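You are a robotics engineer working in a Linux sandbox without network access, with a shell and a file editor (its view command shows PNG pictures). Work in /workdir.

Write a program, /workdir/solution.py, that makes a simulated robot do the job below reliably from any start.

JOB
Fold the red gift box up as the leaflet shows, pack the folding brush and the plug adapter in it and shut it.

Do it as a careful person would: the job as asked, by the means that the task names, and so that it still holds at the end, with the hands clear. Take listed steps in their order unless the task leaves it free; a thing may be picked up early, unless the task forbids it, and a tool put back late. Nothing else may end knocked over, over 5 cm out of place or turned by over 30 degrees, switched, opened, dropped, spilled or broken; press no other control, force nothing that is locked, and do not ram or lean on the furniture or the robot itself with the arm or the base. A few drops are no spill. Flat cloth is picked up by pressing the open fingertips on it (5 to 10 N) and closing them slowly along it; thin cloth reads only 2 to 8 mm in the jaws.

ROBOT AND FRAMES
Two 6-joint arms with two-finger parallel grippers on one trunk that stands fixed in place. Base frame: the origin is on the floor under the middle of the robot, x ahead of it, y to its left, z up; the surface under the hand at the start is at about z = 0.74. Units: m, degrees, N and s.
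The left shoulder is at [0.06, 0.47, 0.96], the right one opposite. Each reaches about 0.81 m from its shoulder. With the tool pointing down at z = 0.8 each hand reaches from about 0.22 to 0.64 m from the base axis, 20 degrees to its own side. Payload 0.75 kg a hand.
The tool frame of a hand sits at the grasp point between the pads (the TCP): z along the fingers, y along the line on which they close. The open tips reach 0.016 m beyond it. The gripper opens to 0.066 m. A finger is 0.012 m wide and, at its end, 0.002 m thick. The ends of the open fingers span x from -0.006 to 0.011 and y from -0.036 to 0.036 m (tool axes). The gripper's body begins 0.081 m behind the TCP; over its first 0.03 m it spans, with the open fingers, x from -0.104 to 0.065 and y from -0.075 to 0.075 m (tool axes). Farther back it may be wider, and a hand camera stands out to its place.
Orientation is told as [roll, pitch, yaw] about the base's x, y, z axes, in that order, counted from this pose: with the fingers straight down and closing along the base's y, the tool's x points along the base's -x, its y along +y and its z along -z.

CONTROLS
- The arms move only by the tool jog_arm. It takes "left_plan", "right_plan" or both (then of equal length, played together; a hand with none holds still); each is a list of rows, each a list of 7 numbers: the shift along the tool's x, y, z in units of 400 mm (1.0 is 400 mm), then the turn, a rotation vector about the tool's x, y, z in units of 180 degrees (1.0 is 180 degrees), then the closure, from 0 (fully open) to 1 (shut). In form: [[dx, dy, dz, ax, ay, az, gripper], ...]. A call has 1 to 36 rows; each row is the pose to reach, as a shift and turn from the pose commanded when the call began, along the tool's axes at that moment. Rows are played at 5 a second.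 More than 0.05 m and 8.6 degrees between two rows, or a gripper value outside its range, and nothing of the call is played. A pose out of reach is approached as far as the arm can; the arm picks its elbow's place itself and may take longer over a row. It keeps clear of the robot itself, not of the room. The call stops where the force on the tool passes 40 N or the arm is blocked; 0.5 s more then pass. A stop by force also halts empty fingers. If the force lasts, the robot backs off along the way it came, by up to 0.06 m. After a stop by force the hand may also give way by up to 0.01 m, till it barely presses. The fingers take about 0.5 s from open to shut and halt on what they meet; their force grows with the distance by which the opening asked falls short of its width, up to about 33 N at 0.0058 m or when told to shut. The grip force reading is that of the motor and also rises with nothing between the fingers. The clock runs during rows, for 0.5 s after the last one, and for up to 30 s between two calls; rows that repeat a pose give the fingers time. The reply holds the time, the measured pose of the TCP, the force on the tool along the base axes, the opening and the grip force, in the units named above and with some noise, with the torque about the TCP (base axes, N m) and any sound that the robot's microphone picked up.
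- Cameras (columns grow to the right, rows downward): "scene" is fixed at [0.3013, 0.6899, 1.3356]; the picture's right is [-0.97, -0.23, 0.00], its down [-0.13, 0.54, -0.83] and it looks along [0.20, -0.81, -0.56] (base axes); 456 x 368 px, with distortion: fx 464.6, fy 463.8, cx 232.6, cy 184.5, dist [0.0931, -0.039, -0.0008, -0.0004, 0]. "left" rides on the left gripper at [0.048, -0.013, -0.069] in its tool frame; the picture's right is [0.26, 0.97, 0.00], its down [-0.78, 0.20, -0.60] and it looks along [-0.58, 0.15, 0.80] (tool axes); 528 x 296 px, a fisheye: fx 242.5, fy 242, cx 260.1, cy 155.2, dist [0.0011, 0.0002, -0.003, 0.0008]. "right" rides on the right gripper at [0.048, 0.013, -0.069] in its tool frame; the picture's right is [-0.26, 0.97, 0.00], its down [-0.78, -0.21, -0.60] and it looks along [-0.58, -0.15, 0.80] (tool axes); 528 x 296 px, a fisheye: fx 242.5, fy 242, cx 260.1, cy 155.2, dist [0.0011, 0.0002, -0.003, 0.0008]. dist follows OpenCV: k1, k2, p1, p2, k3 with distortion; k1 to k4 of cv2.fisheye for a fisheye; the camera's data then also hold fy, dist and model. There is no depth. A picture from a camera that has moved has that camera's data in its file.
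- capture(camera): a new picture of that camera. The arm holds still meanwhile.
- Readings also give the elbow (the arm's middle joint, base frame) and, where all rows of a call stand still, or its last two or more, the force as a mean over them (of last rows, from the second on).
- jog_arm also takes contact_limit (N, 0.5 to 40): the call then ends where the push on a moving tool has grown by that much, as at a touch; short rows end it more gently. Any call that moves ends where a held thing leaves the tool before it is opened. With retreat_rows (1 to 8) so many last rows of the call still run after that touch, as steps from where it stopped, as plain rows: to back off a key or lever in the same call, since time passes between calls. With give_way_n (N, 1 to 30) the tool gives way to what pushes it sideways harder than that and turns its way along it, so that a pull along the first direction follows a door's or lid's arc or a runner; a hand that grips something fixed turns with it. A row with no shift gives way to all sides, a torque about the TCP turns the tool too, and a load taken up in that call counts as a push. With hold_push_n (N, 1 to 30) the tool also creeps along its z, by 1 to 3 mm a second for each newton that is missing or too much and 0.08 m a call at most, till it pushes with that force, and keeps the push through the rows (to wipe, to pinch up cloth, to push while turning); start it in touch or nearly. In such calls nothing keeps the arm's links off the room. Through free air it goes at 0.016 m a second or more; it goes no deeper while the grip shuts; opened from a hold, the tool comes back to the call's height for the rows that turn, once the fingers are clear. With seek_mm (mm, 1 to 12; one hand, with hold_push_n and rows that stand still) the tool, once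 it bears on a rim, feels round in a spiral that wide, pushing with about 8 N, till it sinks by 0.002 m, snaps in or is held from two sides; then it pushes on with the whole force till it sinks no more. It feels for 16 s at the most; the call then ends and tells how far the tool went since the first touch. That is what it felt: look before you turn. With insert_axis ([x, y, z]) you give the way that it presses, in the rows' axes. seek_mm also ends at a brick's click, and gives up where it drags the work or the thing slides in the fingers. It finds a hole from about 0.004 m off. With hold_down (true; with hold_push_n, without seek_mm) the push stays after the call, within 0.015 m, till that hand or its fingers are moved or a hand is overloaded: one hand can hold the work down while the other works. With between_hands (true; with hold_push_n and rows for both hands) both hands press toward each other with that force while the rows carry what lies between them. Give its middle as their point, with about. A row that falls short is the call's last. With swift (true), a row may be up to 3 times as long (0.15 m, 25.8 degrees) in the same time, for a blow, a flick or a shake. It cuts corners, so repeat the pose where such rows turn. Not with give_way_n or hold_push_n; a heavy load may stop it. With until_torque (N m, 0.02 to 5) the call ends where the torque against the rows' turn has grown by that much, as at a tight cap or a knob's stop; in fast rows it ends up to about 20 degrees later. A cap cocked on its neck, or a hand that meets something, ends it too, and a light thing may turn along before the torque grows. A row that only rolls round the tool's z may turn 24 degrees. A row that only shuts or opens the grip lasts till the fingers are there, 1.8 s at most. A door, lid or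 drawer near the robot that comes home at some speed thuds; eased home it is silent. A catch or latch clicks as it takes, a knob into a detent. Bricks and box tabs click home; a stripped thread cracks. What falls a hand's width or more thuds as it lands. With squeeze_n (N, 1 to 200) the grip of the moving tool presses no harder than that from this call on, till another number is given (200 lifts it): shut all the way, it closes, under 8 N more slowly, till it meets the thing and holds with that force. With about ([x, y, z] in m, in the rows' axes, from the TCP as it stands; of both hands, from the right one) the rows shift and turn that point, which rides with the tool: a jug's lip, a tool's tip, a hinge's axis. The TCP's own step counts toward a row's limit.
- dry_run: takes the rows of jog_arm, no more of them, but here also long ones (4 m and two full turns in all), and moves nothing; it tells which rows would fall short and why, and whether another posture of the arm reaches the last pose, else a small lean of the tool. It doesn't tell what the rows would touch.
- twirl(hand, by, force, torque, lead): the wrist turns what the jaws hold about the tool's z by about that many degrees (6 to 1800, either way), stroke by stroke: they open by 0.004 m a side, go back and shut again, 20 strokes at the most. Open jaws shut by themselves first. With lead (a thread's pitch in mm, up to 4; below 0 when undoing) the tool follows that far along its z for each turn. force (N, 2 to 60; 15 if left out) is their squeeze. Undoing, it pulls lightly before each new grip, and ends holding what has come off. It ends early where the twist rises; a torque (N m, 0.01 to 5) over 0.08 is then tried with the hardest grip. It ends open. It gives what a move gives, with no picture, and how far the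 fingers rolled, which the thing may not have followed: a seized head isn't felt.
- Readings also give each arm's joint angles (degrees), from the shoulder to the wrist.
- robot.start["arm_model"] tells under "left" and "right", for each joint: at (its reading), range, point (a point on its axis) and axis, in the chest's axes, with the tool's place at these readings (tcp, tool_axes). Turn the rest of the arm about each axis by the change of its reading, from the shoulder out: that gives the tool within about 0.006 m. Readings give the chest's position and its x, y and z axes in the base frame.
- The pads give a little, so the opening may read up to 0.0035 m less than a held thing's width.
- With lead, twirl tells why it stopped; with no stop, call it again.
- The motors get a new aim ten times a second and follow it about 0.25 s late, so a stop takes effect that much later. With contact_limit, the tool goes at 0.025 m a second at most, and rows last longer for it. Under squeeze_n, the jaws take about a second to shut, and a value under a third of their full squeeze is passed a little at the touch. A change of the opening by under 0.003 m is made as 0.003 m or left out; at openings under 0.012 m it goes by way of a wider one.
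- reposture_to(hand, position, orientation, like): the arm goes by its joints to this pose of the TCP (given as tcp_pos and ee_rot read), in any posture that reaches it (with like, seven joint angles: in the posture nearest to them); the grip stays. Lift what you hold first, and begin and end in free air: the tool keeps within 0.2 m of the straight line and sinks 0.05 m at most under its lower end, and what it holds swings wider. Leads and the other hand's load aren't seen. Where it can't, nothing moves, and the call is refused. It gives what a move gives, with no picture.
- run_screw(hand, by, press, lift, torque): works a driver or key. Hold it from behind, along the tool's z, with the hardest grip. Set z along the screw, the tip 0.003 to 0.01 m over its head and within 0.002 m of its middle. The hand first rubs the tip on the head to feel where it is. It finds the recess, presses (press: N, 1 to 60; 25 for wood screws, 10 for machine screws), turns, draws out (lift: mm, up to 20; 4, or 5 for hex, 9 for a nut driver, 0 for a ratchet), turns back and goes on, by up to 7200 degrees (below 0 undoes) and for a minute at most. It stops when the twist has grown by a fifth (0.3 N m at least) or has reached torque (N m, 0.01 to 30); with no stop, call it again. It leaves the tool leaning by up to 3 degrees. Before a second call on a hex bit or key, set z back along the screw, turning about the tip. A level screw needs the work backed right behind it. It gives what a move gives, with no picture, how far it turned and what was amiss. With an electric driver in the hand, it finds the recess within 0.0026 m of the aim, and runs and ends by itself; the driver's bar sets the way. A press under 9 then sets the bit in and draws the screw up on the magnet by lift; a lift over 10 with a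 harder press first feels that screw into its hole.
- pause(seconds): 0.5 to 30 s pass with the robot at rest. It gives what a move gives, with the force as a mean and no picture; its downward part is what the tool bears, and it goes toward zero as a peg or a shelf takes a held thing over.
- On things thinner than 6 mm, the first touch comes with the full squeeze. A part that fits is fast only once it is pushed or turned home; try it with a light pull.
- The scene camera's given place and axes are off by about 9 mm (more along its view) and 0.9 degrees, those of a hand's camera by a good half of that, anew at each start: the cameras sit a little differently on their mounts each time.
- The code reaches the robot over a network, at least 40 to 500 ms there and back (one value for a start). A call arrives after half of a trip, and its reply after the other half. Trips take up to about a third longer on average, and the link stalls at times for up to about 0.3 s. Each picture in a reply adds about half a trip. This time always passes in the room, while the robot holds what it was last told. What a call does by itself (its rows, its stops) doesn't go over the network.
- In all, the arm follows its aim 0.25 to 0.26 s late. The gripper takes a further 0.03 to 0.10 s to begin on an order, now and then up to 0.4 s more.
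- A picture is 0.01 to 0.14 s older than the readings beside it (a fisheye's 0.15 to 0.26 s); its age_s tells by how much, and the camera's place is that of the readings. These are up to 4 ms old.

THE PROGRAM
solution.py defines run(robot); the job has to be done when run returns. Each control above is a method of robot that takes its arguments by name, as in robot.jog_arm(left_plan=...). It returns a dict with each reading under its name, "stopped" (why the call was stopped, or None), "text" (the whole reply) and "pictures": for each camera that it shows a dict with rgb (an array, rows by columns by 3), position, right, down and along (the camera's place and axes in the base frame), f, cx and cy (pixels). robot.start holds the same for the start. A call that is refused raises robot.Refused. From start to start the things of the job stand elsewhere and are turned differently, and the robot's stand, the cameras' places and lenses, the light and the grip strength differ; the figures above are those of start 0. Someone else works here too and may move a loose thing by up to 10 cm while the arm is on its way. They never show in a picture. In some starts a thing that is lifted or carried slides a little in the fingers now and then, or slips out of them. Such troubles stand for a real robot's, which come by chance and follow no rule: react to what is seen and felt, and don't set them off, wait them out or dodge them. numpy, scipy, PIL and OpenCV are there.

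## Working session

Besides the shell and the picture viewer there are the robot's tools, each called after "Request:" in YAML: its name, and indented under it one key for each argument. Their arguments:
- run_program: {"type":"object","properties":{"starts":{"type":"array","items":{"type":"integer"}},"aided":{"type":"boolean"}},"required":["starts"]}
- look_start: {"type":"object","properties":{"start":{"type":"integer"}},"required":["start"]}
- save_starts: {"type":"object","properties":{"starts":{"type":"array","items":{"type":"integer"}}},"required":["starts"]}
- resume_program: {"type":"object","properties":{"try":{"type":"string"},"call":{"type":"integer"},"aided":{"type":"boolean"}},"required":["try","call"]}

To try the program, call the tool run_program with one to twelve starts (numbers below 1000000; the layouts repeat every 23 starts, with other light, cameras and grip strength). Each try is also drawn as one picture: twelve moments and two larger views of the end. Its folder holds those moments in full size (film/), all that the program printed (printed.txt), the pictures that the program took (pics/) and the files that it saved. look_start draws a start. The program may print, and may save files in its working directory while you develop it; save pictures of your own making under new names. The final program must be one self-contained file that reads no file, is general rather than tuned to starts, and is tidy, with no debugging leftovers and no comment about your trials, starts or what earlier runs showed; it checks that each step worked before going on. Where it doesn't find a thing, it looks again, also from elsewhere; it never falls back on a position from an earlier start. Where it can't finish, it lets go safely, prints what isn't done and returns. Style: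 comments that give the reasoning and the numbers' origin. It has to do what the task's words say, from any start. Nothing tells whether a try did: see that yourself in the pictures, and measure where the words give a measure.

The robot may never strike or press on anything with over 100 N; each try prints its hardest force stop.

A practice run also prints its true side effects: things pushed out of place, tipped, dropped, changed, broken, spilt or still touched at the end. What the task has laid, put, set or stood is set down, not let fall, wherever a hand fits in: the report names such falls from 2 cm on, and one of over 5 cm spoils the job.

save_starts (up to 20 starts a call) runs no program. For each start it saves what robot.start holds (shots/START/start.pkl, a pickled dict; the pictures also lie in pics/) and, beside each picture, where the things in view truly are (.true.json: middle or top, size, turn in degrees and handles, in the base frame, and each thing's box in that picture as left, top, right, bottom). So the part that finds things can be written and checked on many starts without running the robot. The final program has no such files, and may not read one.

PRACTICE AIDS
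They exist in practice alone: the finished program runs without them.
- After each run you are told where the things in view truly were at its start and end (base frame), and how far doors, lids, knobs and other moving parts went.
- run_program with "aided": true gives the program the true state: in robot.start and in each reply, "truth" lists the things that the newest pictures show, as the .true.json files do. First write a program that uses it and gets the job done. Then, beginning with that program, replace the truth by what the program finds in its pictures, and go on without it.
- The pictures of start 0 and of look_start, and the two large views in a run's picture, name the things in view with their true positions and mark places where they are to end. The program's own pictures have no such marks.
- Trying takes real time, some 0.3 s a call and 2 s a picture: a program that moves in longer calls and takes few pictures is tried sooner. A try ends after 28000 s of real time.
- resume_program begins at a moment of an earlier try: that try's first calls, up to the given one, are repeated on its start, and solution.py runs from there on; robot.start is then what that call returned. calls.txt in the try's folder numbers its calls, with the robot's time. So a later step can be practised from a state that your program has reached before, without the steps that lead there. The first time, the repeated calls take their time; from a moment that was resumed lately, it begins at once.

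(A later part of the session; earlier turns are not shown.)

View /workdir/mont.png

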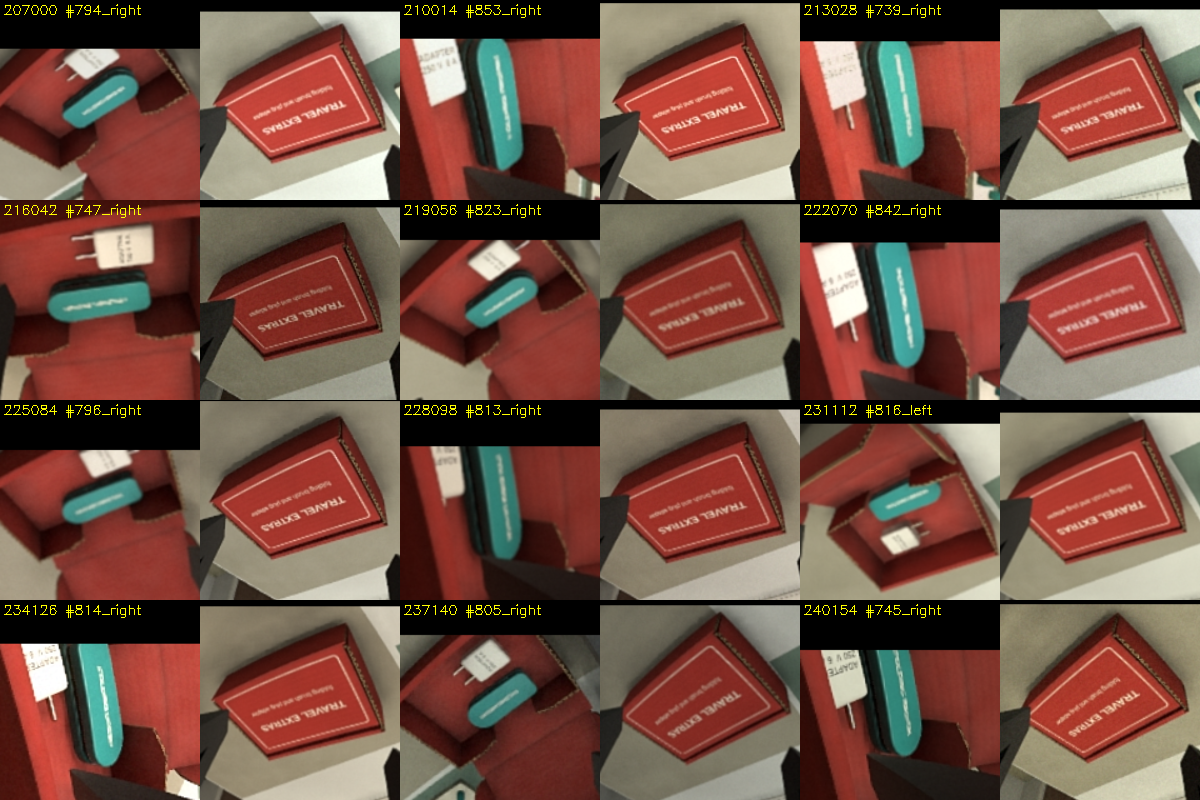

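Request:
run_program:
  starts: [253012,276013,299014,322015,345016,368017,391018,414019,437020,460021,483022]

```text
start 253012: the program ran to its end; ended at 1921 s after 919 calls; force stops 0; side effects: none; picture: runs/123_start253012/film.png
truly, at the start (base frame, m): red gift box middle [0.303, -0.046, 0.741], turned 10.0 degrees; folding brush middle [0.555, 0.018, 0.75], turned -65.0 degrees; red gift box inside top [0.303, -0.045, 0.743], turned 10.0 degrees; plug adapter middle [0.511, -0.109, 0.751], turned 166.0 degrees; red gift box right lid wing middle [0.377, 0.158, 0.741], turned to 0.0 degrees (shut 90.0, open 0.0); red gift box lid middle [0.271, 0.136, 0.741], turned to -0.0 degrees (shut 90.0, open 0.0); red gift box back wall middle [0.287, 0.048, 0.741], turned to -0.0 degrees (shut 90.0, open 0.0); red gift box lid flap middle [0.257, 0.22, 0.741], turned to -0.0 degrees (shut 90.0, open 0.0); red gift box right back ear middle [0.406, 0.065, 0.741], turned to 0.0 degrees (shut 90.0, open 0.0); short finger middle [0.465, 0.245, 0.76], turned -90.0 degrees; red gift box front wall middle [0.319, -0.14, 0.741], turned to -0.0 degrees (shut 90.0, open 0.0); red gift box wall top middle [0.325, -0.172, 0.741], turned to -0.0 degrees (shut 90.0, open 0.0); red gift box inner wall middle [0.33, -0.203, 0.741], turned to -0.0 degrees (shut 90.0, open 0.0); red gift box left lid wing middle [0.164, 0.121, 0.741], turned to 0.0 degrees (shut 90.0, open 0.0); long finger middle [0.465, 0.295, 0.766], turned -90.0 degrees; long finger middle [0.515, 0.245, 0.766], turned -90.0 degrees
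truly, at the end (base frame, m): red gift box middle [0.397, 0.092, 0.741], turned 97.0 degrees; red gift box right lid wing middle [0.382, 0.179, 0.81], turned to 87.4 degrees (shut 90.0, open 0.0); red gift box left lid wing middle [0.402, 0.004, 0.81], turned to 87.4 degrees (shut 90.0, open 0.0); red gift box lid middle [0.38, 0.09, 0.827], turned to 67.1 degrees (shut 90.0, open 0.0); red gift box right back ear middle [0.326, 0.147, 0.77], turned to 89.2 degrees (shut 90.0, open 0.0); red gift box lid flap middle [0.457, 0.099, 0.858], turned to 23.7 degrees (shut 90.0, open 0.0); red gift box left back ear middle [0.341, 0.023, 0.77], turned to 89.2 degrees (shut 90.0, open 0.0); red gift box right side middle [0.386, 0.183, 0.77], turned to 89.1 degrees (shut 90.0, open 0.0); red gift box left side middle [0.407, 0.001, 0.77], turned to 89.1 degrees (shut 90.0, open 0.0); red gift box back wall middle [0.328, 0.084, 0.77], turned to 84.8 degrees (shut 90.0, open 0.0); red gift box wall top middle [0.46, 0.099, 0.799], turned to 81.5 degrees (shut 90.0, open 0.0); short finger middle [0.465, 0.245, 0.76], turned -90.0 degrees; red gift box inner wall middle [0.456, 0.099, 0.771], turned to 97.7 degrees (shut 90.0, open 0.0); red gift box front wall middle [0.463, 0.1, 0.77], turned to 89.6 degrees (shut 90.0, open 0.0); long finger middle [0.465, 0.295, 0.766], turned -90.0 degrees; long finger middle [0.515, 0.245, 0.766], turned -90.0 degrees
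truly, parts that move: red gift box right lid wing turns from 90 (shut) to 0 (open) degrees: 0 at the start, 0 to 126 on the way, 87.4 at the end; red gift box lid turns from 90 (shut) to 0 (open) degrees: -0 at the start, -1.6 to 90.4 on the way, 67.1 at the end; red gift box back wall turns from 90 (shut) to 0 (open) degrees: -0 at the start, -1.2 to 90.4 on the way, 84.8 at the end; red gift box lid flap turns from 90 (shut) to 0 (open) degrees: -0 at the start, -4.1 to 97.2 on the way, 23.7 at the end; red gift box right back ear turns from 90 (shut) to 0 (open) degrees: 0 at the start, -20.1 to 149.4 on the way, 89.2 at the end; red gift box front wall turns from 90 (shut) to 0 (open) degrees: -0 at the start, -0.4 to 90.5 on the way, 89.6 at the end; red gift box wall top turns from 90 (shut) to 0 (open) degrees: -0 at the start, -0.2 to 98.4 on the way, 81.5 at the end; red gift box inner wall turns from 90 (shut) to 0 (open) degrees: -0 at the start, -0 to 100.2 on the way, 97.7 at the end
Starting the step over: the box cannot be taken hold of to move it.
Starting the step over: the box cannot be taken hold of to move it.
Starting the step over: the box cannot be taken hold of to move it.
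Starting the step over: the box cannot be taken hold of to move it.
Starting the step over: the box cannot be taken hold of to move it.
Starting the step over: the box cannot be taken hold of to move it.
Giving up: it did not work with: flap, lid. Not done: tuck the wings and the flap in; press the lid flush.

start 276013: the program ran to its end; ended at 1586 s after 856 calls; force stops 0; side effects: none; picture: runs/123_start276013/film.png
truly, at the start (base frame, m): red gift box middle [0.382, -0.111, 0.741], turned 7.0 degrees; folding brush middle [0.607, -0.176, 0.75], turned -72.0 degrees; red gift box inside top [0.382, -0.109, 0.743], turned 7.0 degrees; plug adapter middle [0.583, -0.069, 0.751], turned 84.0 degrees; red gift box wall top middle [0.397, -0.237, 0.741], turned to -0.0 degrees (shut 90.0, open 0.0); red gift box inner wall middle [0.401, -0.268, 0.741], turned to -0.0 degrees (shut 90.0, open 0.0); red gift box front wall middle [0.394, -0.205, 0.741], turned to -0.0 degrees (shut 90.0, open 0.0); red gift box left front ear middle [0.274, -0.217, 0.741], turned to -0.0 degrees (shut 90.0, open 0.0); red gift box right front ear middle [0.512, -0.188, 0.741], turned to -0.0 degrees (shut 90.0, open 0.0); red gift box left lid wing middle [0.252, 0.063, 0.741], turned to 0.0 degrees (shut 90.0, open 0.0); red gift box left side middle [0.263, -0.125, 0.741], turned to -0.0 degrees (shut 90.0, open 0.0); red gift box lid middle [0.36, 0.073, 0.741], turned to -0.0 degrees (shut 90.0, open 0.0); red gift box left back ear middle [0.252, -0.033, 0.741], turned to 0.0 degrees (shut 90.0, open 0.0); red gift box back wall middle [0.37, -0.016, 0.741], turned to -0.0 degrees (shut 90.0, open 0.0); red gift box right side middle [0.501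, -0.096, 0.741], turned to -0.0 degrees (shut 90.0, open 0.0); red gift box lid flap middle [0.349, 0.158, 0.741], turned to -0.0 degrees (shut 90.0, open 0.0)
truly, at the end (base frame, m): red gift box left lid wing middle [0.397, -0.016, 0.778], turned to 88.1 degrees (shut 90.0, open 0.0); red gift box right lid wing middle [0.416, 0.158, 0.778], turned to 88.1 degrees (shut 90.0, open 0.0); red gift box left back ear middle [0.34, 0.015, 0.77], turned to 89.5 degrees (shut 90.0, open 0.0); red gift box lid middle [0.404, 0.071, 0.799], turned to 90.6 degrees (shut 90.0, open 0.0); red gift box left side middle [0.399, -0.021, 0.77], turned to 89.2 degrees (shut 90.0, open 0.0); red gift box back wall middle [0.343, 0.078, 0.77], turned to 89.0 degrees (shut 90.0, open 0.0); red gift box right side middle [0.419, 0.162, 0.77], turned to 89.2 degrees (shut 90.0, open 0.0); red gift box wall top middle [0.473, 0.064, 0.799], turned to 80.4 degrees (shut 90.0, open 0.0); short finger middle [0.465, 0.195, 0.76], turned -90.0 degrees; long finger middle [0.465, 0.245, 0.766], turned -90.0 degrees; red gift box inner wall middle [0.469, 0.064, 0.772], turned to 98.8 degrees (shut 90.0, open 0.0); red gift box front wall middle [0.476, 0.063, 0.77], turned to 89.6 degrees (shut 90.0, open 0.0); long finger middle [0.515, 0.195, 0.766], turned -90.0 degrees; short finger middle [0.515, 0.245, 0.76], turned -90.0 degrees; long finger middle [0.565, 0.195, 0.766], turned -90.0 degrees; short finger middle [0.565, 0.245, 0.76], turned -90.0 degrees
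truly, parts that move: red gift box wall top turns from 90 (shut) to 0 (open) degrees: -0 at the start, -0 to 97 on the way, 80.4 at the end; red gift box inner wall turns from 90 (shut) to 0 (open) degrees: -0 at the start, -0 to 110.2 on the way, 98.8 at the end; red gift box front wall turns from 90 (shut) to 0 (open) degrees: -0 at the start, -0 to 90.9 on the way, 89.6 at the end; red gift box left front ear turns from 90 (shut) to 0 (open) degrees: -0 at the start, -34 to 149.4 on the way, 89.6 at the end; red gift box right front ear turns from 90 (shut) to 0 (open) degrees: -0 at the start, -17.4 to 150.5 on the way, 89.6 at the end; red gift box left lid wing turns from 90 (shut) to 0 (open) degrees: 0 at the start, 0 to 124.6 on the way, 88.1 at the end; red gift box left side turns from 90 (shut) to 0 (open) degrees: -0 at the start, -0 to 150.2 on the way, 89.2 at the end; red gift box lid turns from 90 (shut) to 0 (open) degrees: -0 at the start, -0.7 to 90.6 on the way, 90.6 at the end
The box is folded, packed and shut.

start 299014: the program ran to its end; ended at 1567 s after 922 calls; force stops 0; side effects: none; picture: runs/123_start299014/film.png
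truly, at the start (base frame, m): red gift box middle [0.338, -0.085, 0.741], turned -4.0 degrees; folding brush middle [0.579, -0.014, 0.75], turned -112.0 degrees; red gift box inside top [0.338, -0.084, 0.743], turned -4.0 degrees; plug adapter middle [0.652, -0.219, 0.751], turned 24.0 degrees; red gift box back wall middle [0.345, 0.01, 0.741], turned to -0.0 degrees (shut 90.0, open 0.0); red gift box lid middle [0.352, 0.099, 0.741], turned to -0.0 degrees (shut 90.0, open 0.0); red gift box right back ear middle [0.464, -0.002, 0.741], turned to 0.0 degrees (shut 90.0, open 0.0); red gift box left back ear middle [0.225, 0.016, 0.741], turned to 0.0 degrees (shut 90.0, open 0.0); red gift box right lid wing middle [0.46, 0.094, 0.741], turned to 0.0 degrees (shut 90.0, open 0.0); red gift box left lid wing middle [0.244, 0.111, 0.741], turned to 0.0 degrees (shut 90.0, open 0.0); red gift box lid flap middle [0.358, 0.185, 0.741], turned to -0.0 degrees (shut 90.0, open 0.0); red gift box right side middle [0.458, -0.094, 0.741], turned to -0.0 degrees (shut 90.0, open 0.0); red gift box left side middle [0.218, -0.076, 0.741], turned to -0.0 degrees (shut 90.0, open 0.0); red gift box right front ear middle [0.451, -0.187, 0.741], turned to -0.0 degrees (shut 90.0, open 0.0); red gift box front wall middle [0.331, -0.18, 0.741], turned to -0.0 degrees (shut 90.0, open 0.0); red gift box inner wall middle [0.326, -0.243, 0.741], turned to -0.0 degrees (shut 90.0, open 0.0)
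truly, at the end (base frame, m): red gift box middle [0.382, 0.066, 0.741], turned 79.0 degrees; folding brush middle [0.343, 0.078, 0.753], turned -102.0 degrees; red gift box inside top [0.381, 0.066, 0.743], turned 79.0 degrees; plug adapter middle [0.393, 0.039, 0.754], turned -11.0 degrees; red gift box lid flap middle [0.218, 0.097, 0.906], turned to 54.3 degrees (shut 90.0, open 0.0); red gift box right lid wing middle [0.275, 0.181, 0.846], turned to 72.7 degrees (shut 90.0, open 0.0); red gift box left lid wing middle [0.241, -0.002, 0.846], turned to 75.3 degrees (shut 90.0, open 0.0); red gift box lid middle [0.243, 0.092, 0.832], turned to 13.1 degrees (shut 90.0, open 0.0); red gift box left back ear middle [0.307, 0.016, 0.771], turned to 86.7 degrees (shut 90.0, open 0.0); red gift box right back ear middle [0.33, 0.139, 0.77], turned to 86.4 degrees (shut 90.0, open 0.0); red gift box left side middle [0.365, -0.025, 0.77], turned to 89.0 degrees (shut 90.0, open 0.0); red gift box back wall middle [0.297, 0.082, 0.761], turned to 43.5 degrees (shut 90.0, open 0.0); red gift box right side middle [0.399, 0.156, 0.77], turned to 89.7 degrees (shut 90.0, open 0.0); red gift box wall top middle [0.445, 0.054, 0.799], turned to 82.1 degrees (shut 90.0, open 0.0); red gift box inner wall middle [0.441, 0.055, 0.771], turned to 97.1 degrees (shut 90.0, open 0.0); red gift box front wall middle [0.448, 0.053, 0.77], turned to 89.6 degrees (shut 90.0, open 0.0)
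truly, parts that move: red gift box back wall turns from 90 (shut) to 0 (open) degrees: -0 at the start, -1.2 to 90.4 on the way, 43.5 at the end; red gift box lid turns from 90 (shut) to 0 (open) degrees: -0 at the start, -1.3 to 30.2 on the way, 13.1 at the end; red gift box right back ear turns from 90 (shut) to 0 (open) degrees: 0 at the start, -20.3 to 148.9 on the way, 86.4 at the end; red gift box left back ear turns from 90 (shut) to 0 (open) degrees: 0 at the start, -37.5 to 149.2 on the way, 86.7 at the end; red gift box right lid wing turns from 90 (shut) to 0 (open) degrees: 0 at the start, 0 to 126.1 on the way, 72.7 at the end; red gift box left lid wing turns from 90 (shut) to 0 (open) degrees: 0 at the start, 0 to 132.5 on the way, 75.3 at the end; red gift box lid flap turns from 90 (shut) to 0 (open) degrees: -0 at the start, -5.1 to 95 on the way, 54.3 at the end; red gift box right side turns from 90 (shut) to 0 (open) degrees: -0 at the start, -0 to 145.4 on the way, 89.7 at the end
Starting the step over: the box is not where it was.
Starting the step over: the box is not where it was.
Starting the step over: the box is not where it was.
Starting the step over: the box is not where it was.
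Starting the step over: the box is not where it was.
Starting the step over: the box is not where it was.
Starting the step over: the box is not where it was.
Starting the step over: the box is not where it was.
Starting the step over: the box is not where it was.
Giving up: it did not work with: flap, lid, right wing. Not done: tuck the wings and the flap in; press the lid flush.

start 322015: the program ran to its end; ended at 1499 s after 797 calls; force stops 0; side effects: none; picture: runs/123_start322015/film.png
truly, at the start (base frame, m): red gift box middle [0.376, -0.085, 0.741], turned 27.0 degrees; folding brush middle [0.601, 0.094, 0.75], turned 125.0 degrees; red gift box inside top [0.375, -0.083, 0.743], turned 27.0 degrees; plug adapter middle [0.628, -0.046, 0.751], turned -91.0 degrees; red gift box lid middle [0.293, 0.081, 0.741], turned to -0.0 degrees (shut 90.0, open 0.0); red gift box right lid wing middle [0.388, 0.132, 0.741], turned to 0.0 degrees (shut 90.0, open 0.0); red gift box lid flap middle [0.255, 0.157, 0.741], turned to -0.0 degrees (shut 90.0, open 0.0); red gift box left front ear middle [0.31, -0.221, 0.741], turned to -0.0 degrees (shut 90.0, open 0.0); red gift box front wall middle [0.419, -0.17, 0.741], turned to -0.0 degrees (shut 90.0, open 0.0); red gift box wall top middle [0.433, -0.198, 0.741], turned to -0.0 degrees (shut 90.0, open 0.0); red gift box inner wall middle [0.447, -0.226, 0.741], turned to -0.0 degrees (shut 90.0, open 0.0); red gift box back wall middle [0.334, 0.001, 0.741], turned to -0.0 degrees (shut 90.0, open 0.0); red gift box left side middle [0.269, -0.138, 0.741], turned to -0.0 degrees (shut 90.0, open 0.0); red gift box right back ear middle [0.442, 0.052, 0.741], turned to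 0.0 degrees (shut 90.0, open 0.0); red gift box left lid wing middle [0.195, 0.035, 0.741], turned to 0.0 degrees (shut 90.0, open 0.0); red gift box right front ear middle [0.525, -0.114, 0.741], turned to -0.0 degrees (shut 90.0, open 0.0)
truly, at the end (base frame, m): red gift box left lid wing middle [0.359, -0.036, 0.776], turned to 88.2 degrees (shut 90.0, open 0.0); red gift box left side middle [0.362, -0.041, 0.77], turned to 89.5 degrees (shut 90.0, open 0.0); red gift box right lid wing middle [0.392, 0.136, 0.776], turned to 88.2 degrees (shut 90.0, open 0.0); red gift box left back ear middle [0.305, 0.0, 0.77], turned to 89.5 degrees (shut 90.0, open 0.0); red gift box lid middle [0.372, 0.05, 0.797], turned to 93.4 degrees (shut 90.0, open 0.0); red gift box back wall middle [0.313, 0.062, 0.77], turned to 87.8 degrees (shut 90.0, open 0.0); red gift box right side middle [0.397, 0.139, 0.77], turned to 89.5 degrees (shut 90.0, open 0.0); red gift box wall top middle [0.442, 0.037, 0.799], turned to 82.1 degrees (shut 90.0, open 0.0); red gift box inner wall middle [0.438, 0.038, 0.771], turned to 97.1 degrees (shut 90.0, open 0.0); red gift box front wall middle [0.445, 0.036, 0.77], turned to 89.6 degrees (shut 90.0, open 0.0); short finger middle [0.515, 0.295, 0.76], turned -90.0 degrees; long finger middle [0.515, 0.345, 0.766], turned -90.0 degrees; long finger middle [0.565, 0.295, 0.766], turned -90.0 degrees; short finger middle [0.565, 0.345, 0.76], turned -90.0 degrees; long finger middle [0.615, 0.295, 0.766], turned -90.0 degrees; short finger middle [0.615, 0.345, 0.76], turned -90.0 degrees
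truly, parts that move: red gift box lid turns from 90 (shut) to 0 (open) degrees: -0 at the start, -1.3 to 93.4 on the way, 93.4 at the end; red gift box right lid wing turns from 90 (shut) to 0 (open) degrees: 0 at the start, 0 to 125.5 on the way, 88.2 at the end; red gift box lid flap turns from 90 (shut) to 0 (open) degrees: -0 at the start, -4.4 to 105.9 on the way, 86.5 at the end; red gift box left front ear turns from 90 (shut) to 0 (open) degrees: -0 at the start, -28.4 to 148.9 on the way, 89.6 at the end; red gift box front wall turns from 90 (shut) to 0 (open) degrees: -0 at the start, -1 to 90.5 on the way, 89.6 at the end; red gift box wall top turns from 90 (shut) to 0 (open) degrees: -0 at the start, -0.2 to 98.4 on the way, 82.1 at the end; red gift box inner wall turns from 90 (shut) to 0 (open) degrees: -0 at the start, -0 to 109.1 on the way, 97.1 at the end; red gift box back wall turns from 90 (shut) to 0 (open) degrees: -0 at the start, -1.2 to 90.4 on the way, 87.8 at the end
Starting the step over: the folding brush is not where it was.
The box is folded, packed and shut.

start 345016: the program ran to its end; ended at 1455 s after 828 calls; force stops 0; side effects: none; picture: runs/123_start345016/film.png
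truly, at the start (base frame, m): red gift box middle [0.324, -0.165, 0.741], turned -3.0 degrees; folding brush middle [0.603, 0.085, 0.75], turned 20.0 degrees; red gift box inside top [0.324, -0.164, 0.743], turned -3.0 degrees; plug adapter middle [0.551, -0.192, 0.751], turned -168.0 degrees; red gift box right front ear middle [0.439, -0.263, 0.741], turned to -0.0 degrees (shut 90.0, open 0.0); red gift box inner wall middle [0.316, -0.324, 0.741], turned to -0.0 degrees (shut 90.0, open 0.0); red gift box wall top middle [0.318, -0.292, 0.741], turned to -0.0 degrees (shut 90.0, open 0.0); red gift box front wall middle [0.319, -0.26, 0.741], turned to -0.0 degrees (shut 90.0, open 0.0); red gift box right side middle [0.444, -0.171, 0.741], turned to -0.0 degrees (shut 90.0, open 0.0); lamp lens middle [0.437, 0.635, 0.753], turned -90.0 degrees; red gift box left front ear middle [0.2, -0.252, 0.741], turned to -0.0 degrees (shut 90.0, open 0.0); small roller middle [0.437, 0.759, 0.771], turned -90.0 degrees; medium roller middle [0.509, 0.634, 0.771], turned -90.0 degrees; small roller middle [0.509, 0.696, 0.771], turned -90.0 degrees; heat dial middle [0.437, 0.696, 0.748], turned -50.0 degrees; medium roller middle [0.509, 0.759, 0.771], turned -90.0 degrees
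truly, at the end (base frame, m): red gift box right back ear middle [0.336, 0.122, 0.77], turned to 89.5 degrees (shut 90.0, open 0.0); red gift box left lid wing middle [0.374, -0.035, 0.776], turned to 88.2 degrees (shut 90.0, open 0.0); red gift box left side middle [0.378, -0.039, 0.77], turned to 89.7 degrees (shut 90.0, open 0.0); red gift box left back ear middle [0.319, -0.002, 0.77], turned to 89.5 degrees (shut 90.0, open 0.0); red gift box right lid wing middle [0.398, 0.139, 0.776], turned to 88.2 degrees (shut 90.0, open 0.0); red gift box lid middle [0.384, 0.053, 0.797], turned to 93.4 degrees (shut 90.0, open 0.0); red gift box right side middle [0.403, 0.142, 0.77], turned to 89.7 degrees (shut 90.0, open 0.0); red gift box back wall middle [0.323, 0.061, 0.77], turned to 87.8 degrees (shut 90.0, open 0.0); red gift box wall top middle [0.453, 0.043, 0.799], turned to 80.7 degrees (shut 90.0, open 0.0); short finger middle [0.465, 0.195, 0.76], turned -90.0 degrees; red gift box inner wall middle [0.45, 0.043, 0.771], turned to 98.5 degrees (shut 90.0, open 0.0); long finger middle [0.465, 0.245, 0.766], turned -90.0 degrees; red gift box front wall middle [0.457, 0.042, 0.77], turned to 89.6 degrees (shut 90.0, open 0.0); long finger middle [0.515, 0.195, 0.766], turned -90.0 degrees; short finger middle [0.515, 0.245, 0.76], turned -90.0 degrees; long finger middle [0.565, 0.195, 0.766], turned -90.0 degrees
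truly, parts that move: red gift box right front ear turns from 90 (shut) to 0 (open) degrees: -0 at the start, -36.4 to 150 on the way, 89.6 at the end; red gift box inner wall turns from 90 (shut) to 0 (open) degrees: -0 at the start, -0 to 110.1 on the way, 98.5 at the end; red gift box wall top turns from 90 (shut) to 0 (open) degrees: -0 at the start, -0 to 98.4 on the way, 80.7 at the end; red gift box front wall turns from 90 (shut) to 0 (open) degrees: -0 at the start, -0.1 to 90.5 on the way, 89.6 at the end; red gift box right side turns from 90 (shut) to 0 (open) degrees: -0 at the start, -0 to 151 on the way, 89.7 at the end; red gift box left front ear turns from 90 (shut) to 0 (open) degrees: -0 at the start, -39.7 to 149.2 on the way, 89.6 at the end; red gift box left side turns from 90 (shut) to 0 (open) degrees: -0 at the start, -0 to 151.7 on the way, 89.7 at the end; red gift box left back ear turns from 90 (shut) to 0 (open) degrees: 0 at the start, -40 to 150.3 on the way, 89.5 at the end
The box is folded, packed and shut.

start 368017: the program ran to its end; ended at 1662 s after 787 calls; force stops 0; side effects: none; picture: runs/123_start368017/film.png
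truly, at the start (base frame, m): red gift box middle [0.411, 0.047, 0.741], turned 20.0 degrees; folding brush middle [0.616, 0.161, 0.75], turned 63.0 degrees; red gift box inside top [0.411, 0.048, 0.743], turned 20.0 degrees; plug adapter middle [0.62, -0.147, 0.751], turned -102.0 degrees; red gift box back wall middle [0.379, 0.136, 0.741], turned to -0.0 degrees (shut 90.0, open 0.0); red gift box lid middle [0.348, 0.221, 0.741], turned to -0.0 degrees (shut 90.0, open 0.0); red gift box left lid wing middle [0.245, 0.187, 0.741], turned to 0.0 degrees (shut 90.0, open 0.0); red gift box left back ear middle [0.267, 0.093, 0.741], turned to 0.0 degrees (shut 90.0, open 0.0); red gift box lid flap middle [0.319, 0.301, 0.741], turned to -0.0 degrees (shut 90.0, open 0.0); red gift box left side middle [0.298, 0.006, 0.741], turned to -0.0 degrees (shut 90.0, open 0.0); red gift box right lid wing middle [0.449, 0.261, 0.741], turned to 0.0 degrees (shut 90.0, open 0.0); red gift box right back ear middle [0.492, 0.175, 0.741], turned to 0.0 degrees (shut 90.0, open 0.0); short finger middle [0.515, 0.295, 0.76], turned -90.0 degrees; red gift box right side middle [0.524, 0.088, 0.741], turned to -0.0 degrees (shut 90.0, open 0.0); red gift box left front ear middle [0.33, -0.081, 0.741], turned to -0.0 degrees (shut 90.0, open 0.0); red gift box front wall middle [0.444, -0.043, 0.741], turned to -0.0 degrees (shut 90.0, open 0.0)
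truly, at the end (base frame, m): red gift box right back ear middle [0.335, 0.12, 0.77], turned to 89.5 degrees (shut 90.0, open 0.0); red gift box left lid wing middle [0.376, -0.036, 0.777], turned to 88.1 degrees (shut 90.0, open 0.0); red gift box right lid wing middle [0.397, 0.138, 0.777], turned to 88.2 degrees (shut 90.0, open 0.0); red gift box left back ear middle [0.32, -0.003, 0.77], turned to 89.5 degrees (shut 90.0, open 0.0); red gift box lid middle [0.383, 0.052, 0.798], turned to 92.3 degrees (shut 90.0, open 0.0); red gift box left side middle [0.379, -0.04, 0.77], turned to 89.5 degrees (shut 90.0, open 0.0); red gift box right side middle [0.401, 0.142, 0.77], turned to 89.5 degrees (shut 90.0, open 0.0); red gift box back wall middle [0.323, 0.059, 0.77], turned to 87.8 degrees (shut 90.0, open 0.0); red gift box wall top middle [0.453, 0.043, 0.799], turned to 81.1 degrees (shut 90.0, open 0.0); red gift box inner wall middle [0.45, 0.044, 0.771], turned to 98.1 degrees (shut 90.0, open 0.0); red gift box front wall middle [0.457, 0.043, 0.77], turned to 89.6 degrees (shut 90.0, open 0.0); short finger middle [0.515, 0.295, 0.76], turned -90.0 degrees; long finger middle [0.515, 0.345, 0.766], turned -90.0 degrees; long finger middle [0.565, 0.295, 0.766], turned -90.0 degrees; short finger middle [0.565, 0.345, 0.76], turned -90.0 degrees; long finger middle [0.615, 0.295, 0.766], turned -90.0 degrees
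truly, parts that move: red gift box back wall turns from 90 (shut) to 0 (open) degrees: -0 at the start, -1.2 to 90.4 on the way, 87.8 at the end; red gift box lid turns from 90 (shut) to 0 (open) degrees: -0 at the start, -1.1 to 92.3 on the way, 92.3 at the end; red gift box left lid wing turns from 90 (shut) to 0 (open) degrees: 0 at the start, 0 to 123.2 on the way, 88.1 at the end; red gift box left back ear turns from 90 (shut) to 0 (open) degrees: 0 at the start, -36.1 to 147.7 on the way, 89.5 at the end; red gift box lid flap turns from 90 (shut) to 0 (open) degrees: -0 at the start, -4.6 to 133 on the way, 87.5 at the end; red gift box left side turns from 90 (shut) to 0 (open) degrees: -0 at the start, -0 to 150.8 on the way, 89.5 at the end; red gift box right lid wing turns from 90 (shut) to 0 (open) degrees: 0 at the start, 0 to 123.9 on the way, 88.2 at the end; red gift box right back ear turns from 90 (shut) to 0 (open) degrees: 0 at the start, -38.6 to 147.2 on the way, 89.5 at the end
The box is folded, packed and shut.

start 391018: the program ran to its end; ended at 1823 s after 860 calls; force stops 0; side effects: none; picture: runs/123_start391018/film.png
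truly, at the start (base frame, m): red gift box middle [0.351, -0.144, 0.741], turned 21.0 degrees; folding brush middle [0.553, 0.026, 0.75], turned 32.0 degrees; red gift box inside top [0.35, -0.142, 0.743], turned 21.0 degrees; plug adapter middle [0.57, -0.083, 0.751], turned -131.0 degrees; red gift box right lid wing middle [0.383, 0.071, 0.741], turned to 0.0 degrees (shut 90.0, open 0.0); red gift box lid middle [0.284, 0.029, 0.741], turned to -0.0 degrees (shut 90.0, open 0.0); red gift box inner wall middle [0.408, -0.291, 0.741], turned to -0.0 degrees (shut 90.0, open 0.0); red gift box wall top middle [0.397, -0.262, 0.741], turned to -0.0 degrees (shut 90.0, open 0.0); short finger middle [0.465, 0.145, 0.76], turned -90.0 degrees; red gift box lid flap middle [0.253, 0.109, 0.741], turned to -0.0 degrees (shut 90.0, open 0.0); red gift box front wall middle [0.385, -0.232, 0.741], turned to -0.0 degrees (shut 90.0, open 0.0); red gift box left front ear middle [0.272, -0.273, 0.741], turned to -0.0 degrees (shut 90.0, open 0.0); red gift box right back ear middle [0.429, -0.014, 0.741], turned to 0.0 degrees (shut 90.0, open 0.0); long finger middle [0.465, 0.195, 0.766], turned -90.0 degrees; red gift box back wall middle [0.316, -0.055, 0.741], turned to -0.0 degrees (shut 90.0, open 0.0); long finger middle [0.515, 0.145, 0.766], turned -90.0 degrees
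truly, at the end (base frame, m): red gift box right back ear middle [0.32, 0.097, 0.77], turned to 89.5 degrees (shut 90.0, open 0.0); red gift box left lid wing middle [0.367, -0.057, 0.776], turned to 88.2 degrees (shut 90.0, open 0.0); red gift box right lid wing middle [0.381, 0.117, 0.776], turned to 88.2 degrees (shut 90.0, open 0.0); red gift box left back ear middle [0.31, -0.027, 0.77], turned to 89.5 degrees (shut 90.0, open 0.0); red gift box left side middle [0.371, -0.062, 0.77], turned to 89.9 degrees (shut 90.0, open 0.0); red gift box right side middle [0.385, 0.121, 0.77], turned to 89.6 degrees (shut 90.0, open 0.0); red gift box lid middle [0.371, 0.03, 0.797], turned to 93.1 degrees (shut 90.0, open 0.0); red gift box back wall middle [0.311, 0.035, 0.77], turned to 87.8 degrees (shut 90.0, open 0.0); red gift box wall top middle [0.442, 0.025, 0.799], turned to 81.4 degrees (shut 90.0, open 0.0); short finger middle [0.465, 0.145, 0.76], turned -90.0 degrees; long finger middle [0.465, 0.195, 0.766], turned -90.0 degrees; red gift box inner wall middle [0.438, 0.025, 0.771], turned to 97.8 degrees (shut 90.0, open 0.0); red gift box front wall middle [0.445, 0.025, 0.77], turned to 89.6 degrees (shut 90.0, open 0.0); long finger middle [0.515, 0.145, 0.766], turned -90.0 degrees; short finger middle [0.515, 0.195, 0.76], turned -90.0 degrees; long finger middle [0.565, 0.145, 0.766], turned -90.0 degrees
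truly, parts that move: red gift box right lid wing turns from 90 (shut) to 0 (open) degrees: 0 at the start, 0 to 138.1 on the way, 88.2 at the end; red gift box lid turns from 90 (shut) to 0 (open) degrees: -0 at the start, -2 to 93.1 on the way, 93.1 at the end; red gift box inner wall turns from 90 (shut) to 0 (open) degrees: -0 at the start, -0 to 109.1 on the way, 97.8 at the end; red gift box wall top turns from 90 (shut) to 0 (open) degrees: -0 at the start, -0 to 98.4 on the way, 81.4 at the end; red gift box lid flap turns from 90 (shut) to 0 (open) degrees: -0 at the start, -4.9 to 101.9 on the way, 86.7 at the end; red gift box front wall turns from 90 (shut) to 0 (open) degrees: -0 at the start, -0 to 90.7 on the way, 89.6 at the end; red gift box left front ear turns from 90 (shut) to 0 (open) degrees: -0 at the start, -30 to 150.2 on the way, 89.6 at the end; red gift box right back ear turns from 90 (shut) to 0 (open) degrees: 0 at the start, -19.4 to 149.4 on the way, 89.5 at the end
The box is folded, packed and shut.

start 414019: the program ran to its end; ended at 1520 s after 819 calls; force stops 0; side effects: none; picture: runs/123_start414019/film.png
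truly, at the start (base frame, m): red gift box middle [0.427, -0.163, 0.741], turned 29.0 degrees; folding brush middle [0.594, 0.051, 0.75], turned 10.0 degrees; red gift box inside top [0.427, -0.162, 0.743], turned 29.0 degrees; plug adapter middle [0.693, -0.238, 0.751], turned 168.0 degrees; red gift box left front ear middle [0.367, -0.302, 0.741], turned to -0.0 degrees (shut 90.0, open 0.0); red gift box lid middle [0.339, -0.001, 0.741], turned to -0.0 degrees (shut 90.0, open 0.0); red gift box inner wall middle [0.504, -0.302, 0.741], turned to -0.0 degrees (shut 90.0, open 0.0); red gift box wall top middle [0.489, -0.275, 0.741], turned to -0.0 degrees (shut 90.0, open 0.0); red gift box lid flap middle [0.298, 0.074, 0.741], turned to -0.0 degrees (shut 90.0, open 0.0); red gift box right lid wing middle [0.432, 0.054, 0.741], turned to 0.0 degrees (shut 90.0, open 0.0); red gift box front wall middle [0.473, -0.247, 0.741], turned to -0.0 degrees (shut 90.0, open 0.0); red gift box back wall middle [0.382, -0.08, 0.741], turned to -0.0 degrees (shut 90.0, open 0.0); red gift box left side middle [0.322, -0.221, 0.741], turned to -0.0 degrees (shut 90.0, open 0.0); red gift box left lid wing middle [0.242, -0.05, 0.741], turned to 0.0 degrees (shut 90.0, open 0.0); red gift box right back ear middle [0.488, -0.025, 0.741], turned to 0.0 degrees (shut 90.0, open 0.0); red gift box left back ear middle [0.278, -0.14, 0.741], turned to 0.0 degrees (shut 90.0, open 0.0)
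truly, at the end (base frame, m): red gift box right back ear middle [0.336, 0.142, 0.77], turned to 89.5 degrees (shut 90.0, open 0.0); red gift box left lid wing middle [0.373, -0.016, 0.777], turned to 88.1 degrees (shut 90.0, open 0.0); red gift box right lid wing middle [0.398, 0.158, 0.777], turned to 88.1 degrees (shut 90.0, open 0.0); red gift box left side middle [0.376, -0.02, 0.77], turned to 89.3 degrees (shut 90.0, open 0.0); red gift box left back ear middle [0.317, 0.018, 0.77], turned to 89.5 degrees (shut 90.0, open 0.0); red gift box lid middle [0.382, 0.072, 0.798], turned to 92.0 degrees (shut 90.0, open 0.0); red gift box back wall middle [0.322, 0.08, 0.77], turned to 88.0 degrees (shut 90.0, open 0.0); red gift box right side middle [0.403, 0.161, 0.77], turned to 89.3 degrees (shut 90.0, open 0.0); red gift box wall top middle [0.452, 0.061, 0.799], turned to 81.7 degrees (shut 90.0, open 0.0); red gift box lid flap middle [0.444, 0.063, 0.774], turned to 87.8 degrees (shut 90.0, open 0.0); red gift box inner wall middle [0.448, 0.062, 0.771], turned to 97.5 degrees (shut 90.0, open 0.0); red gift box front wall middle [0.455, 0.061, 0.77], turned to 89.6 degrees (shut 90.0, open 0.0); short finger middle [0.515, 0.195, 0.76], turned -90.0 degrees; long finger middle [0.515, 0.245, 0.766], turned -90.0 degrees; long finger middle [0.565, 0.195, 0.766], turned -90.0 degrees; short finger middle [0.565, 0.245, 0.76], turned -90.0 degrees
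truly, parts that move: red gift box left front ear turns from 90 (shut) to 0 (open) degrees: -0 at the start, -34.6 to 149.6 on the way, 89.6 at the end; red gift box lid turns from 90 (shut) to 0 (open) degrees: -0 at the start, -1.1 to 92 on the way, 92 at the end; red gift box inner wall turns from 90 (shut) to 0 (open) degrees: -0 at the start, -0 to 109 on the way, 97.5 at the end; red gift box wall top turns from 90 (shut) to 0 (open) degrees: -0 at the start, -0 to 98.4 on the way, 81.7 at the end; red gift box lid flap turns from 90 (shut) to 0 (open) degrees: -0 at the start, -4.8 to 107.5 on the way, 87.8 at the end; red gift box right lid wing turns from 90 (shut) to 0 (open) degrees: 0 at the start, 0 to 124.7 on the way, 88.1 at the end; red gift box front wall turns from 90 (shut) to 0 (open) degrees: -0 at the start, -0 to 90.6 on the way, 89.6 at the end; red gift box back wall turns from 90 (shut) to 0 (open) degrees: -0 at the start, -1.1 to 90.4 on the way, 88 at the end
The box is folded, packed and shut.

start 437020: the program ran to its end; ended at 1456 s after 799 calls; force stops 0; side effects: none; picture: runs/123_start437020/film.png
truly, at the start (base frame, m): red gift box middle [0.329, 0.0, 0.741], turned -11.0 degrees; folding brush middle [0.588, 0.161, 0.75], turned 27.0 degrees; red gift box inside top [0.329, 0.002, 0.743], turned -11.0 degrees; plug adapter middle [0.564, -0.081, 0.751], turned -33.0 degrees; red gift box wall top middle [0.304, -0.125, 0.741], turned to -0.0 degrees (shut 90.0, open 0.0); red gift box front wall middle [0.31, -0.093, 0.741], turned to -0.0 degrees (shut 90.0, open 0.0); red gift box inner wall middle [0.298, -0.155, 0.741], turned to -0.0 degrees (shut 90.0, open 0.0); red gift box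 right front ear middle [0.429, -0.114, 0.741], turned to -0.0 degrees (shut 90.0, open 0.0); red gift box right side middle [0.447, -0.023, 0.741], turned to -0.0 degrees (shut 90.0, open 0.0); red gift box left front ear middle [0.193, -0.068, 0.741], turned to -0.0 degrees (shut 90.0, open 0.0); red gift box left side middle [0.211, 0.023, 0.741], turned to -0.0 degrees (shut 90.0, open 0.0); red gift box lid middle [0.364, 0.182, 0.741], turned to -0.0 degrees (shut 90.0, open 0.0); red gift box back wall middle [0.347, 0.094, 0.741], turned to -0.0 degrees (shut 90.0, open 0.0); red gift box left lid wing middle [0.259, 0.206, 0.741], turned to 0.0 degrees (shut 90.0, open 0.0); red gift box right back ear middle [0.464, 0.068, 0.741], turned to 0.0 degrees (shut 90.0, open 0.0); red gift box left back ear middle [0.229, 0.114, 0.741], turned to 0.0 degrees (shut 90.0, open 0.0)
truly, at the end (base frame, m): red gift box right back ear middle [0.352, 0.126, 0.77], turned to 89.5 degrees (shut 90.0, open 0.0); red gift box left lid wing middle [0.386, -0.031, 0.776], turned to 88.2 degrees (shut 90.0, open 0.0); red gift box left side middle [0.389, -0.036, 0.77], turned to 89.8 degrees (shut 90.0, open 0.0); red gift box left back ear middle [0.332, 0.003, 0.77], turned to 89.5 degrees (shut 90.0, open 0.0); red gift box right lid wing middle [0.414, 0.142, 0.776], turned to 88.2 degrees (shut 90.0, open 0.0); red gift box lid middle [0.397, 0.056, 0.797], turned to 93.4 degrees (shut 90.0, open 0.0); red gift box back wall middle [0.338, 0.066, 0.77], turned to 87.8 degrees (shut 90.0, open 0.0); red gift box right side middle [0.419, 0.145, 0.77], turned to 89.5 degrees (shut 90.0, open 0.0); red gift box wall top middle [0.467, 0.044, 0.799], turned to 82.1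 degrees (shut 90.0, open 0.0); red gift box inner wall middle [0.463, 0.045, 0.771], turned to 97.2 degrees (shut 90.0, open 0.0); red gift box front wall middle [0.47, 0.044, 0.77], turned to 89.6 degrees (shut 90.0, open 0.0); short finger middle [0.515, 0.295, 0.76], turned -90.0 degrees; long finger middle [0.515, 0.345, 0.766], turned -90.0 degrees; long finger middle [0.565, 0.295, 0.766], turned -90.0 degrees; short finger middle [0.565, 0.345, 0.76], turned -90.0 degrees; long finger middle [0.615, 0.295, 0.766], turned -90.0 degrees
truly, parts that move: red gift box wall top turns from 90 (shut) to 0 (open) degrees: -0 at the start, -0 to 98.5 on the way, 82.1 at the end; red gift box front wall turns from 90 (shut) to 0 (open) degrees: -0 at the start, -1.6 to 90.6 on the way, 89.6 at the end; red gift box inner wall turns from 90 (shut) to 0 (open) degrees: -0 at the start, -0 to 109 on the way, 97.2 at the end; red gift box right front ear turns from 90 (shut) to 0 (open) degrees: -0 at the start, -23.7 to 150.7 on the way, 89.6 at the end; red gift box right side turns from 90 (shut) to 0 (open) degrees: -0 at the start, -0 to 146.8 on the way, 89.5 at the end; red gift box left front ear turns from 90 (shut) to 0 (open) degrees: -0 at the start, -33.8 to 149.5 on the way, 89.6 at the end; red gift box left side turns from 90 (shut) to 0 (open) degrees: -0 at the start, -0 to 150.1 on the way, 89.8 at the end; red gift box lid turns from 90 (shut) to 0 (open) degrees: -0 at the start, -1.3 to 93.4 on the way, 93.4 at the end
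The box is folded, packed and shut.

start 460021: the program ran to its end; ended at 1512 s after 884 calls; force stops 1, the hardest at 40 N; side effects: none; picture: runs/123_start460021/film.png
truly, at the start (base frame, m): red gift box middle [0.293, -0.144, 0.741], turned -26.0 degrees; folding brush middle [0.576, -0.116, 0.75], turned -120.0 degrees; red gift box inside top [0.294, -0.142, 0.743], turned -26.0 degrees; plug adapter middle [0.543, -0.233, 0.751], turned -168.0 degrees; red gift box right front ear middle [0.361, -0.279, 0.741], turned to -0.0 degrees (shut 90.0, open 0.0); red gift box lid middle [0.374, 0.023, 0.741], turned to -0.0 degrees (shut 90.0, open 0.0); red gift box back wall middle [0.335, -0.058, 0.741], turned to -0.0 degrees (shut 90.0, open 0.0); red gift box right side middle [0.402, -0.196, 0.741], turned to -0.0 degrees (shut 90.0, open 0.0); red gift box left lid wing middle [0.278, 0.073, 0.741], turned to 0.0 degrees (shut 90.0, open 0.0); red gift box lid flap middle [0.411, 0.1, 0.741], turned to -0.0 degrees (shut 90.0, open 0.0); red gift box right lid wing middle [0.473, -0.021, 0.741], turned to 0.0 degrees (shut 90.0, open 0.0); red gift box front wall middle [0.252, -0.229, 0.741], turned to -0.0 degrees (shut 90.0, open 0.0); red gift box left back ear middle [0.226, -0.008, 0.741], turned to 0.0 degrees (shut 90.0, open 0.0); red gift box wall top middle [0.238, -0.258, 0.741], turned to -0.0 degrees (shut 90.0, open 0.0); red gift box inner wall middle [0.225, -0.286, 0.741], turned to -0.0 degrees (shut 90.0, open 0.0); red gift box right back ear middle [0.442, -0.112, 0.741], turned to 0.0 degrees (shut 90.0, open 0.0)
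truly, at the end (base frame, m): red gift box right back ear middle [0.338, 0.126, 0.77], turned to 89.5 degrees (shut 90.0, open 0.0); red gift box left lid wing middle [0.371, -0.032, 0.777], turned to 88.2 degrees (shut 90.0, open 0.0); red gift box left side middle [0.374, -0.037, 0.77], turned to 89.7 degrees (shut 90.0, open 0.0); red gift box left back ear middle [0.317, 0.003, 0.77], turned to 89.5 degrees (shut 90.0, open 0.0); red gift box right lid wing middle [0.401, 0.141, 0.778], turned to 88.2 degrees (shut 90.0, open 0.0); red gift box lid middle [0.383, 0.055, 0.799], turned to 92.2 degrees (shut 90.0, open 0.0); red gift box back wall middle [0.323, 0.065, 0.77], turned to 87.8 degrees (shut 90.0, open 0.0); red gift box right side middle [0.405, 0.144, 0.77], turned to 89.7 degrees (shut 90.0, open 0.0); red gift box wall top middle [0.452, 0.043, 0.799], turned to 81.2 degrees (shut 90.0, open 0.0); red gift box inner wall middle [0.449, 0.044, 0.771], turned to 98.0 degrees (shut 90.0, open 0.0); short finger middle [0.465, 0.245, 0.76], turned -90.0 degrees; red gift box front wall middle [0.456, 0.042, 0.77], turned to 89.6 degrees (shut 90.0, open 0.0); long finger middle [0.465, 0.295, 0.766], turned -90.0 degrees; long finger middle [0.515, 0.245, 0.766], turned -90.0 degrees; short finger middle [0.515, 0.295, 0.76], turned -90.0 degrees; long finger middle [0.565, 0.245, 0.766], turned -90.0 degrees
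truly, parts that move: red gift box right front ear turns from 90 (shut) to 0 (open) degrees: -0 at the start, -33.7 to 149.3 on the way, 89.6 at the end; red gift box lid turns from 90 (shut) to 0 (open) degrees: -0 at the start, -3.4 to 92.2 on the way, 92.2 at the end; red gift box back wall turns from 90 (shut) to 0 (open) degrees: -0 at the start, -2.9 to 90.4 on the way, 87.8 at the end; red gift box right side turns from 90 (shut) to 0 (open) degrees: -0 at the start, -0 to 150.2 on the way, 89.7 at the end; red gift box left lid wing turns from 90 (shut) to 0 (open) degrees: 0 at the start, 0 to 128.3 on the way, 88.2 at the end; red gift box lid flap turns from 90 (shut) to 0 (open) degrees: -0 at the start, -4.6 to 133.6 on the way, 87.6 at the end; red gift box right lid wing turns from 90 (shut) to 0 (open) degrees: 0 at the start, 0 to 126.1 on the way, 88.2 at the end; red gift box front wall turns from 90 (shut) to 0 (open) degrees: -0 at the start, -0 to 90.6 on the way, 89.6 at the end
Starting the step over: the arm was stopped: stopped in row 3 (right hand): the force on the tool passed its limit at 40 N (the readings are from after the stop); the commanded pose is now the measured one.
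Starting the step over: the panel did not stand up between the fingers.
Starting the step over: the panel did not stand up between the fingers.
The box is folded, packed and shut.

start 483022: the program ran to its end; ended at 1697 s after 849 calls; force stops 0; side effects: none; picture: runs/123_start483022/film.png
truly, at the start (base frame, m): red gift box middle [0.357, -0.088, 0.741], turned 37.0 degrees; folding brush middle [0.66, 0.151, 0.75], turned 73.0 degrees; red gift box inside top [0.356, -0.087, 0.743], turned 37.0 degrees; plug adapter middle [0.616, -0.172, 0.751], turned -158.0 degrees; lamp lens middle [0.487, 0.735, 0.753], turned -90.0 degrees; heat dial middle [0.487, 0.796, 0.748], turned -50.0 degrees; air baffle middle [0.52, 0.635, 0.752], turned -90.0 degrees; medium roller middle [0.559, 0.734, 0.771], turned -90.0 degrees; center button middle [0.5, 0.555, 0.749], turned -90.0 degrees; small roller middle [0.487, 0.859, 0.771], turned -90.0 degrees; small roller middle [0.559, 0.796, 0.771], turned -90.0 degrees; medium roller middle [0.559, 0.859, 0.771], turned -90.0 degrees; large roller middle [0.631, 0.734, 0.771], turned -90.0 degrees; pin tub middle [0.477, 0.942, 0.757], turned -90.0 degrees; large roller middle [0.631, 0.796, 0.771], turned -90.0 degrees; diffuser bowl middle [0.615, 0.47, 0.796], turned -90.0 degrees
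truly, at the end (base frame, m): red gift box left lid wing middle [0.357, -0.043, 0.777], turned to 88.2 degrees (shut 90.0, open 0.0); red gift box left side middle [0.361, -0.048, 0.77], turned to 89.7 degrees (shut 90.0, open 0.0); red gift box right lid wing middle [0.395, 0.129, 0.777], turned to 88.2 degrees (shut 90.0, open 0.0); red gift box left back ear middle [0.305, -0.005, 0.77], turned to 89.5 degrees (shut 90.0, open 0.0); red gift box lid middle [0.373, 0.043, 0.798], turned to 92.6 degrees (shut 90.0, open 0.0); red gift box back wall middle [0.314, 0.056, 0.77], turned to 87.8 degrees (shut 90.0, open 0.0); red gift box right side middle [0.4, 0.131, 0.77], turned to 89.8 degrees (shut 90.0, open 0.0); red gift box wall top middle [0.442, 0.028, 0.799], turned to 81.5 degrees (shut 90.0, open 0.0); red gift box inner wall middle [0.439, 0.029, 0.771], turned to 97.7 degrees (shut 90.0, open 0.0); red gift box front wall middle [0.445, 0.028, 0.77], turned to 89.6 degrees (shut 90.0, open 0.0); short finger middle [0.515, 0.295, 0.76], turned -90.0 degrees; long finger middle [0.515, 0.345, 0.766], turned -90.0 degrees; long finger middle [0.565, 0.295, 0.766], turned -90.0 degrees; short finger middle [0.565, 0.345, 0.76], turned -90.0 degrees; long finger middle [0.615, 0.295, 0.766], turned -90.0 degrees; short finger middle [0.615, 0.345, 0.76], turned -90.0 degrees
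truly, parts that move: red gift box left side turns from 90 (shut) to 0 (open) degrees: 0 at the start, 0 to 148.7 on the way, 89.7 at the end; red gift box left back ear turns from 90 (shut) to 0 (open) degrees: 0 at the start, -28.7 to 149 on the way, 89.5 at the end; red gift box left front ear turns from 90 (shut) to 0 (open) degrees: -0 at the start, -28.3 to 150.2 on the way, 89.6 at the end; red gift box back wall turns from 90 (shut) to 0 (open) degrees: -0 at the start, -1.1 to 90.4 on the way, 87.8 at the end; red gift box left lid wing turns from 90 (shut) to 0 (open) degrees: 0 at the start, 0 to 125.2 on the way, 88.2 at the end; red gift box front wall turns from 90 (shut) to 0 (open) degrees: -0 at the start, -0.7 to 90.5 on the way, 89.6 at the end; red gift box wall top turns from 90 (shut) to 0 (open) degrees: -0 at the start, -0.2 to 98.1 on the way, 81.5 at the end; red gift box lid turns from 90 (shut) to 0 (open) degrees: -0 at the start, -1.8 to 92.6 on the way, 92.6 at the end
Starting the step over: the panel did not stand up between the fingers.
The box is folded, packed and shut.
```

```bash
cd /workdir && ls runs/123_start253012 runs/123_start299014 && tail -5 runs/123_start253012/calls.txt && ls src && wc -l src/*
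```

```text
runs/123_start253012:
calls.txt
film
film.png
pics
printed.txt
solution.py

runs/123_start299014:
calls.txt
film
film.png
pics
printed.txt
solution.py
915 1917.0 s capture
916 1918.2 s capture
917 1918.9 s capture
918 1920.2 s capture
919 1920.8 s capture
arm.py
bench.py
box.py
calibrate.py
fold.py
geo.py
items.py
main.py
pack.py
room.py
shape.py
shut.py
station.py
vision.py
   265 src/arm.py
   250 src/bench.py
   110 src/box.py
    71 src/calibrate.py
   342 src/fold.py
   135 src/geo.py
   127 src/items.py
    35 src/main.py
   334 src/pack.py
    74 src/room.py
    54 src/shape.py
   176 src/shut.py
   318 src/station.py
   223 src/vision.py
  2514 total
```

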